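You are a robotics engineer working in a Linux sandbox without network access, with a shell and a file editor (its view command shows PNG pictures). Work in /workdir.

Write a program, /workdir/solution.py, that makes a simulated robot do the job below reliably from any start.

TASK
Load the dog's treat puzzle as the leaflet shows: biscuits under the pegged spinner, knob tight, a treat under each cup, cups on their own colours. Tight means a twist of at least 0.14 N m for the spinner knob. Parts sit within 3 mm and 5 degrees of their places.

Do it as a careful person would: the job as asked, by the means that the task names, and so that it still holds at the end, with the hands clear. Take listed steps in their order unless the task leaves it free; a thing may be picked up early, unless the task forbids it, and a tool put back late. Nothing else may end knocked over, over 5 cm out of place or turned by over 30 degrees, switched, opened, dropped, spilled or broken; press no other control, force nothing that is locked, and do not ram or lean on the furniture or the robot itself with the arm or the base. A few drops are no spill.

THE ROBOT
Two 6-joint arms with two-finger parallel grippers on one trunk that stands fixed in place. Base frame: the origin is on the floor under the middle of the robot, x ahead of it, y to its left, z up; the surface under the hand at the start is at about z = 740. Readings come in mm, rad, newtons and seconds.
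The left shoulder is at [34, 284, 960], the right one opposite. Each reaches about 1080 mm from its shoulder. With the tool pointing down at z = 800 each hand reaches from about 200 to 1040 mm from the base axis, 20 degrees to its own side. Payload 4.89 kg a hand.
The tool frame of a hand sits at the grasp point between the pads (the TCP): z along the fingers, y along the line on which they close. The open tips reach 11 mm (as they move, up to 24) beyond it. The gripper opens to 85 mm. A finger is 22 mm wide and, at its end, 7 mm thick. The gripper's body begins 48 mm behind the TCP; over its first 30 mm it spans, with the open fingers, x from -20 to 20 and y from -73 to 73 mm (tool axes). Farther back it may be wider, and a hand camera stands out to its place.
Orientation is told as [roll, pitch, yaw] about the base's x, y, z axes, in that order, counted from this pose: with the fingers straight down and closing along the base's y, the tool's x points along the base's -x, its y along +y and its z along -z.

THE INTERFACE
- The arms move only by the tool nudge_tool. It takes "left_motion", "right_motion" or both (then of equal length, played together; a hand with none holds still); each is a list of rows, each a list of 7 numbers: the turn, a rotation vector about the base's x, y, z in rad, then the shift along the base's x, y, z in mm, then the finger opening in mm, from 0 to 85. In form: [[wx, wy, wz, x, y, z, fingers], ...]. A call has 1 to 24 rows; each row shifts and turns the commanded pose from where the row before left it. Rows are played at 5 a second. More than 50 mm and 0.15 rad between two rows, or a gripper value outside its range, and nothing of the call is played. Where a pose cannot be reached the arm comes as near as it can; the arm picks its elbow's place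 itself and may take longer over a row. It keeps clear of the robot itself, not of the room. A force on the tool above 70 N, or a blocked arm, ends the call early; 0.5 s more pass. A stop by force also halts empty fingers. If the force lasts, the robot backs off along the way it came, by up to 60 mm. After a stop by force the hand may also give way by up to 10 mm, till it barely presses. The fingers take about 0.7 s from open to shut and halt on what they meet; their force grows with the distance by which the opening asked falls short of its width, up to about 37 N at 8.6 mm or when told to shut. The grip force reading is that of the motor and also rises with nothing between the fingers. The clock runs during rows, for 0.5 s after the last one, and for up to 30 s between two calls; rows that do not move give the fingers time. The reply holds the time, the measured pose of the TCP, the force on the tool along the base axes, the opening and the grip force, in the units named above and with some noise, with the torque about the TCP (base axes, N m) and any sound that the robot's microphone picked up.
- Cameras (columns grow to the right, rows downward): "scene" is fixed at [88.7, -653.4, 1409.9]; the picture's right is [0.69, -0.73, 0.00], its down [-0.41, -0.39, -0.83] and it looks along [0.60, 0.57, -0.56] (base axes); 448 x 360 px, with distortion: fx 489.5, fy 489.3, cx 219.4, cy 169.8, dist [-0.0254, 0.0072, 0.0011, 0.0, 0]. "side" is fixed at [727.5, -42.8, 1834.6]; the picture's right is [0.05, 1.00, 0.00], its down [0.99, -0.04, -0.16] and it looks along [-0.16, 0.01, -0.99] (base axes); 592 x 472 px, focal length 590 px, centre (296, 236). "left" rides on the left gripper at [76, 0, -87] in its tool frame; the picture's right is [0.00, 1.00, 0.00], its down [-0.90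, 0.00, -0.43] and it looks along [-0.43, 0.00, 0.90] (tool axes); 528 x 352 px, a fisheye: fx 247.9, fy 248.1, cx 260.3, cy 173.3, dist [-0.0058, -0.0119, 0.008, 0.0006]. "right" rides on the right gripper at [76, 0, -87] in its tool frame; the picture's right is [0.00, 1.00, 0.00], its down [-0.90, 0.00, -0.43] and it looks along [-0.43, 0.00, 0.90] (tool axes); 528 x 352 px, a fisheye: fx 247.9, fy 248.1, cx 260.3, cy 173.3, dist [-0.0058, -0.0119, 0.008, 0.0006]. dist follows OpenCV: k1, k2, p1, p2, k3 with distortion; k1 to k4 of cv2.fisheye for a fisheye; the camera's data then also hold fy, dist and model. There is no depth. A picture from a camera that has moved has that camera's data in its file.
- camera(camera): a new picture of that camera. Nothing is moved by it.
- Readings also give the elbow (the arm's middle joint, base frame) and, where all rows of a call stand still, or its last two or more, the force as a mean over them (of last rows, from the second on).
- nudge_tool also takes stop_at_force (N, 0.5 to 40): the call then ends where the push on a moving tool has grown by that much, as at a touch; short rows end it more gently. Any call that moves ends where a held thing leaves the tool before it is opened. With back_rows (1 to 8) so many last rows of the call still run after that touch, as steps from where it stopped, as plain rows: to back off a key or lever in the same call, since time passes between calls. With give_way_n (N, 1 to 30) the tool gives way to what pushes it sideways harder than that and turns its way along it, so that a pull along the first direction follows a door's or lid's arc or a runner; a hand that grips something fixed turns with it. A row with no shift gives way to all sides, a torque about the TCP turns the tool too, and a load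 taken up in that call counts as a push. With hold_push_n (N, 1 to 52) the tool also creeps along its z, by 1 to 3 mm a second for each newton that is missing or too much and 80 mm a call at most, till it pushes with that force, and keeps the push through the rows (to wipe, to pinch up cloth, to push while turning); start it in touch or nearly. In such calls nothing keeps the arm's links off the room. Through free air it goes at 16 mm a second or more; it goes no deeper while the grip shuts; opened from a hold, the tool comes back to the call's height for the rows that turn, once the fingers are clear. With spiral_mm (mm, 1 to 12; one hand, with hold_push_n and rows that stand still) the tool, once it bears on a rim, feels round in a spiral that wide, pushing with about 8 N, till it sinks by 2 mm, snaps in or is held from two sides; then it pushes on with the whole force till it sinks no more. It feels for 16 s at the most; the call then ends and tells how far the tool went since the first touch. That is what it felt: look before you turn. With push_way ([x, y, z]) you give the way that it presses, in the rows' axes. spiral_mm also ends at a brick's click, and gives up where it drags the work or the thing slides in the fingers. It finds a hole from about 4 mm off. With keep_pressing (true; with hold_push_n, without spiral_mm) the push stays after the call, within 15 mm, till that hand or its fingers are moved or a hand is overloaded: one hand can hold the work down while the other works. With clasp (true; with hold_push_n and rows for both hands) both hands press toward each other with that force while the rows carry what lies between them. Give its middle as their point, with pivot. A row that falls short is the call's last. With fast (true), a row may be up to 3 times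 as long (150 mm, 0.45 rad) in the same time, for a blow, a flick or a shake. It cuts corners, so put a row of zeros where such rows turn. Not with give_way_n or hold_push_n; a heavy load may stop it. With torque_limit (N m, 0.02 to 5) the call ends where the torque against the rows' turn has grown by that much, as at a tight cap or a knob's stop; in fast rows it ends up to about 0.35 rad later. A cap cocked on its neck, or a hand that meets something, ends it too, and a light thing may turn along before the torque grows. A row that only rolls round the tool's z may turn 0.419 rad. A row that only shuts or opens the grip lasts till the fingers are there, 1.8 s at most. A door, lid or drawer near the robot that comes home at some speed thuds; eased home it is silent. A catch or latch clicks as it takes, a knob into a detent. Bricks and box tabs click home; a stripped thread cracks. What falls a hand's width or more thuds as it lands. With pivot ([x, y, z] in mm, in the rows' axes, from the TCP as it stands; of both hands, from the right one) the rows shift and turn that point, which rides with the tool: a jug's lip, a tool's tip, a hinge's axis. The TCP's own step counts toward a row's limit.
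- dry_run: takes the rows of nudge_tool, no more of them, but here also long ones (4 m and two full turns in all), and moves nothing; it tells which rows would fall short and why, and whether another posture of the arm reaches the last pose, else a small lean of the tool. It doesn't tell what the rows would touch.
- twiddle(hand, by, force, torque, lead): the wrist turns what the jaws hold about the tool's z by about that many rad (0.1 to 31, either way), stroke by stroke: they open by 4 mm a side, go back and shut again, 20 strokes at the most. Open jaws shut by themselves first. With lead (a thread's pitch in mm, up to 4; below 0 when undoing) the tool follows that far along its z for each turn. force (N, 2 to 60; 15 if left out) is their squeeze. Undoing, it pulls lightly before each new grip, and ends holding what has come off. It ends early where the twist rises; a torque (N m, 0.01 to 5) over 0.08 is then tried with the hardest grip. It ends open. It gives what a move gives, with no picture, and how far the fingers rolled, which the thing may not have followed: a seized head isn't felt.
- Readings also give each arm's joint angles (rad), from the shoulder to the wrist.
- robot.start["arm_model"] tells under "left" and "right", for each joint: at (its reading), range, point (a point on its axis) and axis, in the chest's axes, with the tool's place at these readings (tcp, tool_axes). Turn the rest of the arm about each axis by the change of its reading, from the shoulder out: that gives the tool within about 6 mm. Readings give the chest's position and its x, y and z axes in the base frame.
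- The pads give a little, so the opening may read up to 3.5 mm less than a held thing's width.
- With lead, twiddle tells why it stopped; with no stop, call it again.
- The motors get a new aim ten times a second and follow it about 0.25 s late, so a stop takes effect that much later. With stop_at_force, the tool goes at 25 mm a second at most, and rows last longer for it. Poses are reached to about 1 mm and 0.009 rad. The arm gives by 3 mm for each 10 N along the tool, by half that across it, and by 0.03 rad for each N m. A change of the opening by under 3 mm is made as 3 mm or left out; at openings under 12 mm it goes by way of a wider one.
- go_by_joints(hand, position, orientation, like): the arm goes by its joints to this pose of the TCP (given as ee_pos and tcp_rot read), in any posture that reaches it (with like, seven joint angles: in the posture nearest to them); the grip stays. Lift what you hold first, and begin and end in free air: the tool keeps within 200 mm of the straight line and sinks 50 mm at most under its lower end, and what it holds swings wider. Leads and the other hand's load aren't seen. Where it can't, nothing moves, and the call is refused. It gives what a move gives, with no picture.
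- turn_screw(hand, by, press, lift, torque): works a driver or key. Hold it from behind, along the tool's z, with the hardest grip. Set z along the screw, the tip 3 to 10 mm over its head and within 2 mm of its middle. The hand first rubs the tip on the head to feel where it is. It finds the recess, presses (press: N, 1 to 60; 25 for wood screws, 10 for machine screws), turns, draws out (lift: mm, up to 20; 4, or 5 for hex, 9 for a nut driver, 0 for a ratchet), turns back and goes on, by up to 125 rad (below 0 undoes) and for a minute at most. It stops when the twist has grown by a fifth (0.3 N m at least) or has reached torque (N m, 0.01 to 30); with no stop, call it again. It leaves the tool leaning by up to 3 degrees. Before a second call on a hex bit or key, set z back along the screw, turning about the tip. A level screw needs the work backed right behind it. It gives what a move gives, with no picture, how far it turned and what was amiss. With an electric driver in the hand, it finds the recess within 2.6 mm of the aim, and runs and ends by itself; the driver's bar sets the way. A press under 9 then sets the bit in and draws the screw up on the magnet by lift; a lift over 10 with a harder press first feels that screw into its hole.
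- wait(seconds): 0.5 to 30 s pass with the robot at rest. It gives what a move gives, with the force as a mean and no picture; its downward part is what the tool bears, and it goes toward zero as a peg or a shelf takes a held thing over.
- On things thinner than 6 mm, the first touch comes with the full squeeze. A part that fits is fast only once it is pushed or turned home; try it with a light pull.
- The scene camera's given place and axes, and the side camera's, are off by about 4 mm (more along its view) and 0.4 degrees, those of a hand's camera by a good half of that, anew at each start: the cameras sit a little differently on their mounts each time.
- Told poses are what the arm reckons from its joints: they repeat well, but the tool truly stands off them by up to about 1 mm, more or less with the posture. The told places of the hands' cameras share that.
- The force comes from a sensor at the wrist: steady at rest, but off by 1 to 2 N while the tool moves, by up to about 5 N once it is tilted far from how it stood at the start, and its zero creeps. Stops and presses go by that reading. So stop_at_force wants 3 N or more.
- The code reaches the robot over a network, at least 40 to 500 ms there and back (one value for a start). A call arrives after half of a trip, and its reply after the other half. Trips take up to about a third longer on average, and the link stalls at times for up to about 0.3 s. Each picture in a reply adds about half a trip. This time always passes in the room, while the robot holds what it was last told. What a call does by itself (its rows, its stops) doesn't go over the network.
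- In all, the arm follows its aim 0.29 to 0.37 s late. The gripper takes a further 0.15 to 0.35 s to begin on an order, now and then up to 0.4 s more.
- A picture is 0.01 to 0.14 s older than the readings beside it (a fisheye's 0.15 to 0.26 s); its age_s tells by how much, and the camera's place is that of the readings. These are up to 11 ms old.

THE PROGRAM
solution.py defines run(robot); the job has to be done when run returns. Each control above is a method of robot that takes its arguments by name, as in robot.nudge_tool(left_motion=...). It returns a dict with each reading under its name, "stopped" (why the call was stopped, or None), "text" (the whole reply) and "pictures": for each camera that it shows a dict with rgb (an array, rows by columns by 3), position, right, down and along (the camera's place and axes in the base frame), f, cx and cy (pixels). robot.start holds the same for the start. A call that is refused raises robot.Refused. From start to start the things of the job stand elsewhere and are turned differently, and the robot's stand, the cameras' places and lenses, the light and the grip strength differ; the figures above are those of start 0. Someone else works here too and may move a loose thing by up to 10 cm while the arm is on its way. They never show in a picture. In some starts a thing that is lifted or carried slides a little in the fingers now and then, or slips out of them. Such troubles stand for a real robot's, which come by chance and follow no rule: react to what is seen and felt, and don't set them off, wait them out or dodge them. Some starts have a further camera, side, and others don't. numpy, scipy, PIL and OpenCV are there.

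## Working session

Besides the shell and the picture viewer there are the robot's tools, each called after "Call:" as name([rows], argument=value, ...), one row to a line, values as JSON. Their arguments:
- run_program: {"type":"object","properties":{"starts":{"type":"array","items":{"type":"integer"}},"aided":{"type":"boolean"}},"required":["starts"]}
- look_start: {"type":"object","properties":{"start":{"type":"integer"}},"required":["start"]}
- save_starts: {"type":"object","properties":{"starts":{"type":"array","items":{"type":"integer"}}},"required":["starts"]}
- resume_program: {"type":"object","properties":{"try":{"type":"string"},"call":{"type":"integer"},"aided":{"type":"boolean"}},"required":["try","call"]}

Start 0 reads:
clock: 0.0
left_ee_pos: [582.7, 185.0, 1022.7]
left_tcp_rot: [0.0, 0.0, 0.0]
left_contact_force: [0.0, 0.0, 0.0]
left_wrist_torque: [0.0, 0.0, 0.0]
left_grip_width: 85.2
left_grasp_force: 0.1
left_joint angles: [0.187, 0.194, 0.0, 1.669, 1.861, 1.571, 0.185]
left_elbow: [138.8, 398.0, 1376.9]
right_ee_pos: [546.4, -274.3, 1071.5]
right_tcp_rot: [0.0, 0.0, 0.0]
right_contact_force: [0.0, 0.0, 0.0]
right_wrist_torque: [0.0, 0.0, 0.0]
right_grip_width: 85.2
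right_grasp_force: 0.0
right_joint angles: [0.024, 0.01, 0.0, 1.744, 1.754, 1.571, 0.024]
right_elbow: [64.0, -412.9, 1385.0]
chest position: [-0.2, 0.1, 960.0]
chest axes: [[1.0, -0.0002, 0.0], [0.0002, 1.0, 0.0], [0.0, 0.0, 1.0]]
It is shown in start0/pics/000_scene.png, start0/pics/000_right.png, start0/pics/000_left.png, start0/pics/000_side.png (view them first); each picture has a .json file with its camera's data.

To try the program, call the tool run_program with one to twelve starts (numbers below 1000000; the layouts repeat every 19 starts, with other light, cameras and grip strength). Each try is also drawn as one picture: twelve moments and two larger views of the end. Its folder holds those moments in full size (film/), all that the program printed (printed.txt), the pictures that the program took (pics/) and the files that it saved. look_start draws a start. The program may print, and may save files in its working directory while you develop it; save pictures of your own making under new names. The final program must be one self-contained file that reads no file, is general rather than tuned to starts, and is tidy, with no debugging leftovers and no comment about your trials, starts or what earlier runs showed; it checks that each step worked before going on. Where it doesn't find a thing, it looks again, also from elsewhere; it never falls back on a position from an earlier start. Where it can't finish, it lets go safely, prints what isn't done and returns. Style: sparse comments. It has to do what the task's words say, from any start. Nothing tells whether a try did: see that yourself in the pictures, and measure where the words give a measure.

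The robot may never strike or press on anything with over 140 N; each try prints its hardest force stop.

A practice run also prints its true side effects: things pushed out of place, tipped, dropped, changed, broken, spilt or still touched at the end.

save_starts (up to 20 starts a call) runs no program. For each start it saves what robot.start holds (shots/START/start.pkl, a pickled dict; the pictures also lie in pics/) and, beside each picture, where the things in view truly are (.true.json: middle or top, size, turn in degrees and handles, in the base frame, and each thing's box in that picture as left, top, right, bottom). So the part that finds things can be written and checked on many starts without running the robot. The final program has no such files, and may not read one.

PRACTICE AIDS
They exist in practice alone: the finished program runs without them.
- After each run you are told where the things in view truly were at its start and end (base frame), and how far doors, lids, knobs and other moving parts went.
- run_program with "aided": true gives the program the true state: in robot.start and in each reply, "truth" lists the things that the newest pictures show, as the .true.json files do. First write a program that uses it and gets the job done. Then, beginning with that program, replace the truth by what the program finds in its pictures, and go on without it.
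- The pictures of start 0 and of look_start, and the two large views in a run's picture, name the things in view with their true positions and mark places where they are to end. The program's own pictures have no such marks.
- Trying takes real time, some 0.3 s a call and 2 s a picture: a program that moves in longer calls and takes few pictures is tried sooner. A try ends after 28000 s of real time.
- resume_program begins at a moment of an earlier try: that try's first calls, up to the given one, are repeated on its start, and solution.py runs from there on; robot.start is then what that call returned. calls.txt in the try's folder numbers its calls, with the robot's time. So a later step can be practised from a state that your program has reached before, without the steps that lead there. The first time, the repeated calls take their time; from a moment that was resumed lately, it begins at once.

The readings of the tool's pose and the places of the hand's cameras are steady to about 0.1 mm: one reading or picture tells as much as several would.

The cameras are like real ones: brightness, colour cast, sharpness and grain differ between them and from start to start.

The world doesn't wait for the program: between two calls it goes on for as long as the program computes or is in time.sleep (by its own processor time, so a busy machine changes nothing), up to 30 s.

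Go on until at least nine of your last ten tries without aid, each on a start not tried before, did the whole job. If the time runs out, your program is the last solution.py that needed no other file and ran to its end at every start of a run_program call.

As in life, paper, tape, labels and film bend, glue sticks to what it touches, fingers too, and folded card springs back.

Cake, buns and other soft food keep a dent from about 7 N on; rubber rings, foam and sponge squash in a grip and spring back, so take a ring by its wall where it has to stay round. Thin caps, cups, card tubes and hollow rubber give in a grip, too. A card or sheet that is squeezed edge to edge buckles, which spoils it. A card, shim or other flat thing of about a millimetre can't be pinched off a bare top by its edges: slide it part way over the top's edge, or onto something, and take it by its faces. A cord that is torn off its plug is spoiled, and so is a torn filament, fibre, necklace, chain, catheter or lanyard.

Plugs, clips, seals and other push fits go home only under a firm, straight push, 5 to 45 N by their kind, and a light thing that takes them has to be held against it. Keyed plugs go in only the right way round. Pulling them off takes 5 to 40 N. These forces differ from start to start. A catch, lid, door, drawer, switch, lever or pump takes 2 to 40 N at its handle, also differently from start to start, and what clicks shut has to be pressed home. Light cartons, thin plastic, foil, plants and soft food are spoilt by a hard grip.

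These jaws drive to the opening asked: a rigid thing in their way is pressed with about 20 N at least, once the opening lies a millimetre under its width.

```bash
cd /workdir && ls -laR . | head -50 && for f in start0/pics/*.json; do echo $f; cat $f; echo; done; nproc; python3 -c "import cv2, scipy, numpy; print(cv2.__version__, scipy.__version__, numpy.__version__)"
```

```text
.:
total 16
drwxr-xr-x  4 agent agent 4096 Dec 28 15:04 .
drwxr-xr-x 22 root  root  4096 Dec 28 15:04 ..
drwxr-xr-x  2 agent agent 4096 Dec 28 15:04 pics
drwxr-xr-x  3 agent agent 4096 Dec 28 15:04 start0

./pics:
total 8
drwxr-xr-x 2 agent agent 4096 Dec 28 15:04 .
drwxr-xr-x 4 agent agent 4096 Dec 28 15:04 ..

./start0:
total 12
drwxr-xr-x 3 agent agent 4096 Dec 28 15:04 .
drwxr-xr-x 4 agent agent 4096 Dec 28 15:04 ..
drwxr-xr-x 2 agent agent 4096 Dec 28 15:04 pics

./start0/pics:
total 1192
drwxr-xr-x 2 agent agent   4096 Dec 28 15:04 .
drwxr-xr-x 3 agent agent   4096 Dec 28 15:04 ..
-rw-r--r-- 1 agent agent    270 Jan  1  1970 000_left.json
-rw-r--r-- 1 agent agent 247620 Jan  1  1970 000_left.png
-rw-r--r-- 1 agent agent    270 Jan  1  1970 000_right.json
-rw-r--r-- 1 agent agent 263337 Jan  1  1970 000_right.png
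-rw-r--r-- 1 agent agent    271 Jan  1  1970 000_scene.json
-rw-r--r-- 1 agent agent 260303 Jan  1  1970 000_scene.png
-rw-r--r-- 1 agent agent    194 Jan  1  1970 000_side.json
-rw-r--r-- 1 agent agent 413780 Jan  1  1970 000_side.png
start0/pics/000_left.json
{"position": [506.3, 186.4, 1110.3], "right": [0.0005, 1.0, 0.0001], "down": [0.9033, -0.0005, 0.4289], "along": [0.4289, -0.0002, -0.9033], "f": 247.9, "cx": 260.3, "cy": 173.3, "fy": 248.1, "dist": [-0.0058, -0.0119, 0.008, 0.0006], "model": "fisheye", "age_s": 0.172}
start0/pics/000_right.json
{"position": [469.5, -274.2, 1158.9], "right": [0.0006, 1.0, -0.0002], "down": [0.903, -0.0005, 0.4297], "along": [0.4297, -0.0004, -0.903], "f": 247.9, "cx": 260.3, "cy": 173.3, "fy": 248.1, "dist": [-0.0058, -0.0119, 0.008, 0.0006], "model": "fisheye", "age_s": 0.164}
start0/pics/000_scene.json
{"position": [88.7, -653.4, 1409.9], "right": [0.6869, -0.7268, 0.0], "down": [-0.4074, -0.3851, -0.8281], "along": [0.6018, 0.5688, -0.5606], "f": 489.5, "cx": 219.4, "cy": 169.8, "fy": 489.3, "dist": [-0.0254, 0.0072, 0.0011, 0.0, 0], "model": "radial", "age_s": 0.034}
start0/pics/000_side.json
{"position": [727.5, -42.8, 1834.6], "right": [0.0452, 0.999, 0.0], "down": [0.9855, -0.0446, -0.1638], "along": [-0.1636, 0.0074, -0.9865], "f": 590.2, "cx": 296.0, "cy": 236.0, "age_s": 0.042}
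2
4.12.0 1.16.1 2.3.5
```

View /workdir/start0/pics/000_scene.png

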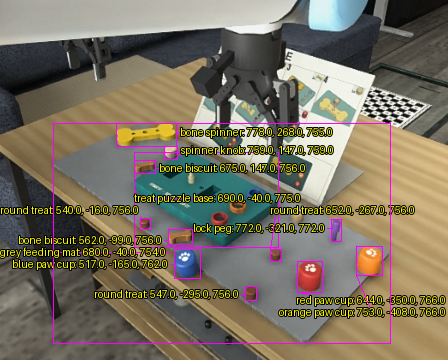

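View /workdir/start0/pics/000_right.png

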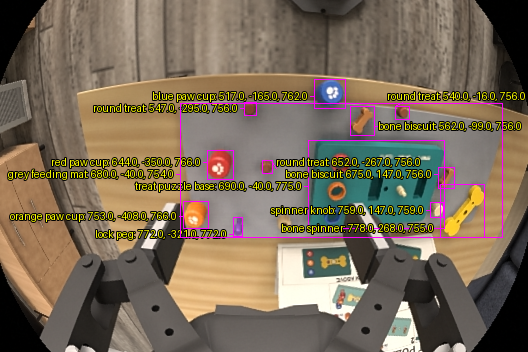

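View /workdir/start0/pics/000_left.png

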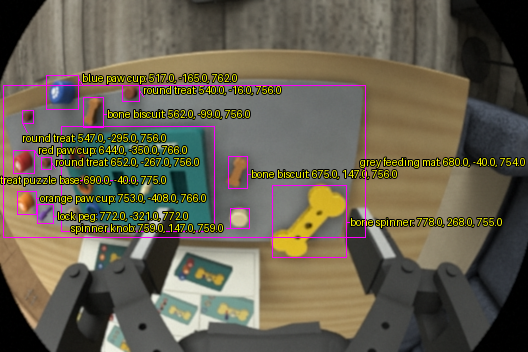

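View /workdir/start0/pics/000_side.png

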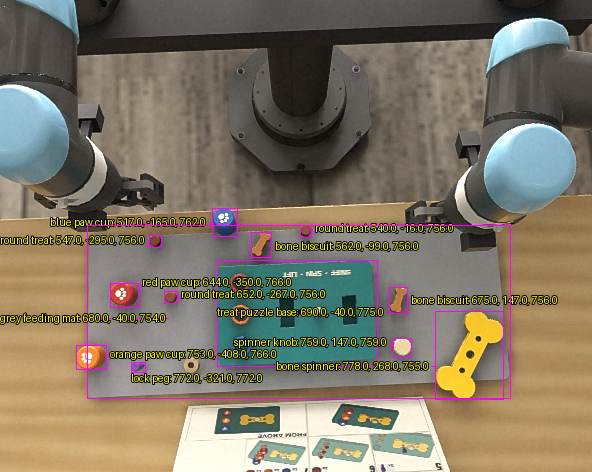

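Call:
save_starts(starts=[0,1,2,3,4,5,6,7,8,9,10,11,12,13,14,15,16,17,18])

```text
shots/0: start.pkl, pics/000_scene.true.json, pics/000_right.true.json, pics/000_left.true.json, pics/000_side.true.json
shots/1: start.pkl, pics/000_scene.true.json, pics/000_right.true.json, pics/000_left.true.json, pics/000_side.true.json
shots/2: start.pkl, pics/000_scene.true.json, pics/000_right.true.json, pics/000_left.true.json, pics/000_side.true.json
shots/3: start.pkl, pics/000_scene.true.json, pics/000_right.true.json, pics/000_left.true.json, pics/000_side.true.json
shots/4: start.pkl, pics/000_scene.true.json, pics/000_right.true.json, pics/000_left.true.json, pics/000_side.true.json
shots/5: start.pkl, pics/000_scene.true.json, pics/000_right.true.json, pics/000_left.true.json, pics/000_side.true.json
shots/6: start.pkl, pics/000_scene.true.json, pics/000_right.true.json, pics/000_left.true.json, pics/000_side.true.json
shots/7: start.pkl, pics/000_scene.true.json, pics/000_right.true.json, pics/000_left.true.json, pics/000_side.true.json
shots/8: start.pkl, pics/000_scene.true.json, pics/000_right.true.json, pics/000_left.true.json, pics/000_side.true.json
shots/9: start.pkl, pics/000_scene.true.json, pics/000_right.true.json, pics/000_left.true.json, pics/000_side.true.json
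shots/10: start.pkl, pics/000_scene.true.json, pics/000_right.true.json, pics/000_left.true.json, pics/000_side.true.json
shots/11: start.pkl, pics/000_scene.true.json, pics/000_right.true.json, pics/000_left.true.json, pics/000_side.true.json
shots/12: start.pkl, pics/000_scene.true.json, pics/000_right.true.json, pics/000_left.true.json, pics/000_side.true.json
shots/13: start.pkl, pics/000_scene.true.json, pics/000_right.true.json, pics/000_left.true.json, pics/000_side.true.json
shots/14: start.pkl, pics/000_scene.true.json, pics/000_right.true.json, pics/000_left.true.json, pics/000_side.true.json
shots/15: start.pkl, pics/000_scene.true.json, pics/000_right.true.json, pics/000_left.true.json, pics/000_side.true.json
shots/16: start.pkl, pics/000_scene.true.json, pics/000_right.true.json, pics/000_left.true.json, pics/000_side.true.json
shots/17: start.pkl, pics/000_scene.true.json, pics/000_right.true.json, pics/000_left.true.json, pics/000_side.true.json
shots/18: start.pkl, pics/000_scene.true.json, pics/000_right.true.json, pics/000_left.true.json, pics/000_side.true.json
```

```bash
cd /workdir && ls -R shots | head -40
```

```text
shots:
0
1
10
11
12
13
14
15
16
17
18
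2
3
4
5
6
7
8
9

shots/0:
pics
start.pkl

shots/0/pics:
000_left.json
000_left.png
000_left.true.json
000_right.json
000_right.png
000_right.true.json
000_scene.json
000_scene.png
000_scene.true.json
000_side.json
000_side.png
000_side.true.json

shots/1:
```

```bash
cd /workdir && cat shots/0/pics/000_side.true.json; echo; python3 -c "
import pickle
d=pickle.load(open('shots/0/start.pkl','rb'))
for k,v in d.items():
    if k=='pictures':
        for c,p in v.items(): print(c,{a:(b if a!='rgb' else b.shape) for a,b in p.items()})
    else: print(k,v)
"
```

```text
{"time_s": 0.0, "things": [{"name": "treat puzzle base", "centre": [690.0, -40.0, 775.0], "size": [280.0, 176.0, 54.0], "yaw": -90.0, "tilt": 0, "foot_top_z": [748.0, 802.0], "box": [217, 260, 377, 366]}, {"name": "bone biscuit", "centre": [562.0, -99.0, 756.0], "size": [46.0, 20.0, 16.0], "yaw": 149.0, "tilt": 0, "foot_top_z": [748.0, 764.0], "box": [251, 232, 271, 257]}, {"name": "bone biscuit", "centre": [675.0, 147.0, 756.0], "size": [46.0, 20.0, 16.0], "yaw": -22.0, "tilt": 0, "foot_top_z": [748.0, 764.0], "box": [389, 287, 407, 313]}, {"name": "bone spinner", "centre": [778.0, 268.0, 755.0], "size": [154.0, 72.0, 14.0], "yaw": -32.0, "tilt": 0, "foot_top_z": [748.0, 762.0], "box": [435, 311, 503, 399]}, {"name": "lock peg", "centre": [772.0, -321.0, 772.0], "size": [16.0, 16.0, 49.0], "yaw": 71.0, "tilt": 0, "foot_top_z": [748.0, 797.0], "box": [131, 362, 145, 372]}, {"name": "round treat", "centre": [652.0, -267.0, 756.0], "size": [20.0, 20.0, 17.0], "yaw": 178.0, "tilt": 0, "foot_top_z": [748.0, 765.0], "box": [164, 291, 177, 303]}, {"name": "red paw cup", "centre": [644.0, -350.0, 766.0], "size": [42.0, 42.0, 36.0], "yaw": -5.0, "tilt": 0, "foot_top_z": [748.0, 784.0], "box": [110, 283, 138, 307]}, {"name":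 "round treat", "centre": [540.0, -16.0, 756.0], "size": [20.0, 20.0, 17.0], "yaw": 131.0, "tilt": 0, "foot_top_z": [748.0, 765.0], "box": [300, 225, 311, 237]}, {"name": "orange paw cup", "centre": [753.0, -408.0, 766.0], "size": [42.0, 42.0, 36.0], "yaw": -141.0, "tilt": 0, "foot_top_z": [748.0, 784.0], "box": [76, 345, 106, 369]}, {"name": "round treat", "centre": [547.0, -295.0, 756.0], "size": [20.0, 20.0, 17.0], "yaw": -47.0, "tilt": 0, "foot_top_z": [748.0, 765.0], "box": [149, 235, 161, 247]}, {"name": "blue paw cup", "centre": [517.0, -165.0, 762.0], "size": [42.0, 42.0, 36.0], "yaw": -33.0, "tilt": 13, "foot_top_z": [738.0, 786.0], "box": [212, 208, 237, 236]}, {"name": "spinner knob", "centre": [759.0, 147.0, 759.0], "size": [30.0, 30.0, 22.0], "yaw": -111.0, "tilt": 0, "foot_top_z": [748.0, 770.0], "box": [393, 338, 411, 356]}, {"name": "grey feeding mat", "centre": [680.0, -40.0, 754.0], "size": [760.0, 290.0, 28.0], "yaw": -90.0, "tilt": 0, "foot_top_z": [740.0, 768.0], "box": [87, 225, 510, 398]}]}
stopped None
text clock: 0.0
left_ee_pos: [582.7, 185.0, 1022.7]
left_tcp_rot: [0.0, 0.0, 0.0]
left_contact_force: [0.0, 0.0, 0.0]
left_wrist_torque: [0.0, 0.0, 0.0]
left_grip_width: 85.2
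left_grasp_force: 0.1
left_joint angles: [0.187, 0.194, 0.0, 1.669, 1.861, 1.571, 0.185]
left_elbow: [138.8, 398.0, 1376.9]
right_ee_pos: [546.4, -274.3, 1071.5]
right_tcp_rot: [0.0, 0.0, 0.0]
right_contact_force: [0.0, 0.0, 0.0]
right_wrist_torque: [0.0, 0.0, 0.0]
right_grip_width: 85.2
right_grasp_force: 0.0
right_joint angles: [0.024, 0.01, 0.0, 1.744, 1.754, 1.571, 0.024]
right_elbow: [64.0, -412.9, 1385.0]
chest position: [-0.2, 0.1, 960.0]
chest axes: [[1.0, -0.0002, 0.0], [0.0002, 1.0, 0.0], [0.0, 0.0, 1.0]]
clock 0.0
left_ee_pos [582.7, 185.0, 1022.7]
left_tcp_rot [0.0, 0.0, 0.0]
left_contact_force [0.0, 0.0, 0.0]
left_wrist_torque [0.0, 0.0, 0.0]
left_grip_width 85.2
left_grasp_force 0.1
left_joint angles [0.187, 0.194, 0.0, 1.669, 1.861, 1.571, 0.185]
left_elbow [138.8, 398.0, 1376.9]
right_ee_pos [546.4, -274.3, 1071.5]
right_tcp_rot [0.0, 0.0, 0.0]
right_contact_force [0.0, 0.0, 0.0]
right_wrist_torque [0.0, 0.0, 0.0]
right_grip_width 85.2
right_grasp_force 0.0
right_joint angles [0.024, 0.01, 0.0, 1.744, 1.754, 1.571, 0.024]
right_elbow [64.0, -412.9, 1385.0]
chest position [-0.2, 0.1, 960.0]
chest axes [[1.0, -0.0002, 0.0], [0.0002, 1.0, 0.0], [0.0, 0.0, 1.0]]
scene {'position': array([  88.7, -653.4, 1409.9]), 'right': array([ 0.6869, -0.7268,  0.    ]), 'down': array([-0.4074, -0.3851, -0.8281]), 'along': array([ 0.6018,  0.5688, -0.5606]), 'f': 489.5, 'cx': 219.4, 'cy': 169.8, 'fy': 489.3, 'dist': array([-0.0254,  0.0072,  0.0011,  0.    ,  0.    ]), 'model': 'radial', 'age_s': 0.034, 'rgb': (360, 448, 3)}
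right {'position': array([ 469.5, -274.2, 1158.9]), 'right': array([ 6.e-04,  1.e+00, -2.e-04]), 'down': array([ 9.030e-01, -5.000e-04,  4.297e-01]), 'along': array([ 4.297e-01, -4.000e-04, -9.030e-01]), 'f': 247.9, 'cx': 260.3, 'cy': 173.3, 'fy': 248.1, 'dist': array([-0.0058, -0.0119,  0.008 ,  0.0006]), 'model': 'fisheye', 'age_s': 0.164, 'rgb': (352, 528, 3)}
left {'position': array([ 506.3,  186.4, 1110.3]), 'right': array([5.e-04, 1.e+00, 1.e-04]), 'down': array([ 9.033e-01, -5.000e-04,  4.289e-01]), 'along': array([ 4.289e-01, -2.000e-04, -9.033e-01]), 'f': 247.9, 'cx': 260.3, 'cy': 173.3, 'fy': 248.1, 'dist': array([-0.0058, -0.0119,  0.008 ,  0.0006]), 'model': 'fisheye', 'age_s': 0.172, 'rgb': (352, 528, 3)}
side {'position': array([ 727.5,  -42.8, 1834.6]), 'right': array([0.0452, 0.999 , 0.    ]), 'down': array([ 0.9855, -0.0446, -0.1638]), 'along': array([-0.1636,  0.0074, -0.9865]), 'f': 590.2, 'cx': 296.0, 'cy': 236.0, 'age_s': 0.042, 'rgb': (472, 592, 3)}
arm_model {'left': {'at': [0.18623, 0.19321, 0.0, 1.66801, 1.86087, 1.57097, 0.1857], 'range': [[-2.96706, 2.96706], [-1.65806, 1.95477], [0.0, 0.0], [0.03491, 2.86234], [-1.15192, 4.76475], [-2.96706, 2.96706], [-3.05433, 3.05433]], 'point': [[60.0, 420.0, 0.0], [34.4, 284.4, 0.0], [34.4, 284.4, 0.0], [138.9, 398.0, 417.1], [508.0, 328.5, 304.8], [484.5, 203.7, 304.8], [582.7, 185.2, 204.8]], 'axis': [[0.0, 0.0, -1.0], [0.1852, 0.9827, 0.0], [0.0, 0.0, 0.0], [0.1852, 0.9827, 0.0], [-0.1852, -0.9827, 0.0], [0.9827, -0.1852, -0.0003], [0.0003, -0.0002, 1.0]], 'slides': [False, False, False, False, False, False, False], 'tcp': [582.7, 185.2, 62.7], 'tool_axes': [[-1.0, 0.0006, 0.0003], [0.0006, 1.0, 0.0002], [-0.0003, 0.0002, -1.0]]}, 'right': {'at': [0.02426, 0.00977, 0.0, 1.74428, 1.75475, 1.57097, 0.02443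], 'range': [[-2.96706, 2.96706], [-1.65806, 1.95477], [0.0, 0.0], [0.03491, 2.86234], [-1.15192, 4.76475], [-2.96706, 2.96706], [-3.05433, 3.05433]], 'point': [[60.0, -420.0, 0.0], [56.7, -282.0, 0.0], [56.7, -282.0, 0.0], [64.0, -412.9, 425.0], [449.3, -403.6, 353.6], [446.2, -276.6, 353.6], [546.3, -274.2, 253.6]], 'axis': [[0.0, 0.0, 1.0], [-0.0242, 0.9997, 0.0], [0.0, 0.0, 0.0], [-0.0242, 0.9997, 0.0], [0.0242, -0.9997, 0.0], [-0.9997, -0.0242, -0.0007], [0.0007, -0.0001, -1.0]], 'slides': [False, False, False, False, False, False, False], 'tcp': [546.4, -274.2, 111.6], 'tool_axes': [[-1.0, 0.0003, -0.0007], [0.0003, 1.0, -0.0001], [0.0007, -0.0001, -1.0]]}}
```

```bash
cd /workdir && mkdir -p dev v && cat > dev/mont.py <<'E'
import sys,cv2,numpy as np
def mont(ims,cols,out,scale=1):
    ims=[cv2.imread(i) if isinstance(i,str) else i for i in ims]
    ims=[cv2.resize(i,None,fx=scale,fy=scale,interpolation=cv2.INTER_CUBIC if scale>1 else cv2.INTER_AREA) for i in ims]
    h=max(i.shape[0] for i in ims);w=max(i.shape[1] for i in ims)
    rows=(len(ims)+cols-1)//cols
    M=np.zeros((rows*h,cols*w,3),np.uint8)
    for k,i in enumerate(ims):
        M[k//cols*h:k//cols*h+i.shape[0],k%cols*w:k%cols*w+i.shape[1]]=i
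    cv2.imwrite(out,M)
if __name__=='__main__':
    mont(sys.argv[4:],int(sys.argv[2]),sys.argv[1],float(sys.argv[3]))
E
python3 dev/mont.py v/a.png 3 1 shots/{0,1,2,3,4,5,6,7,8}/pics/000_side.png; python3 dev/mont.py v/b.png 3 1 shots/{9,10,11,12,13,14,15,16,17,18}/pics/000_side.png; python3 dev/mont.py v/c.png 1 3 shots/0/pics/000_scene.png; pip list 2>/dev/null
```

```text
(no output)
```

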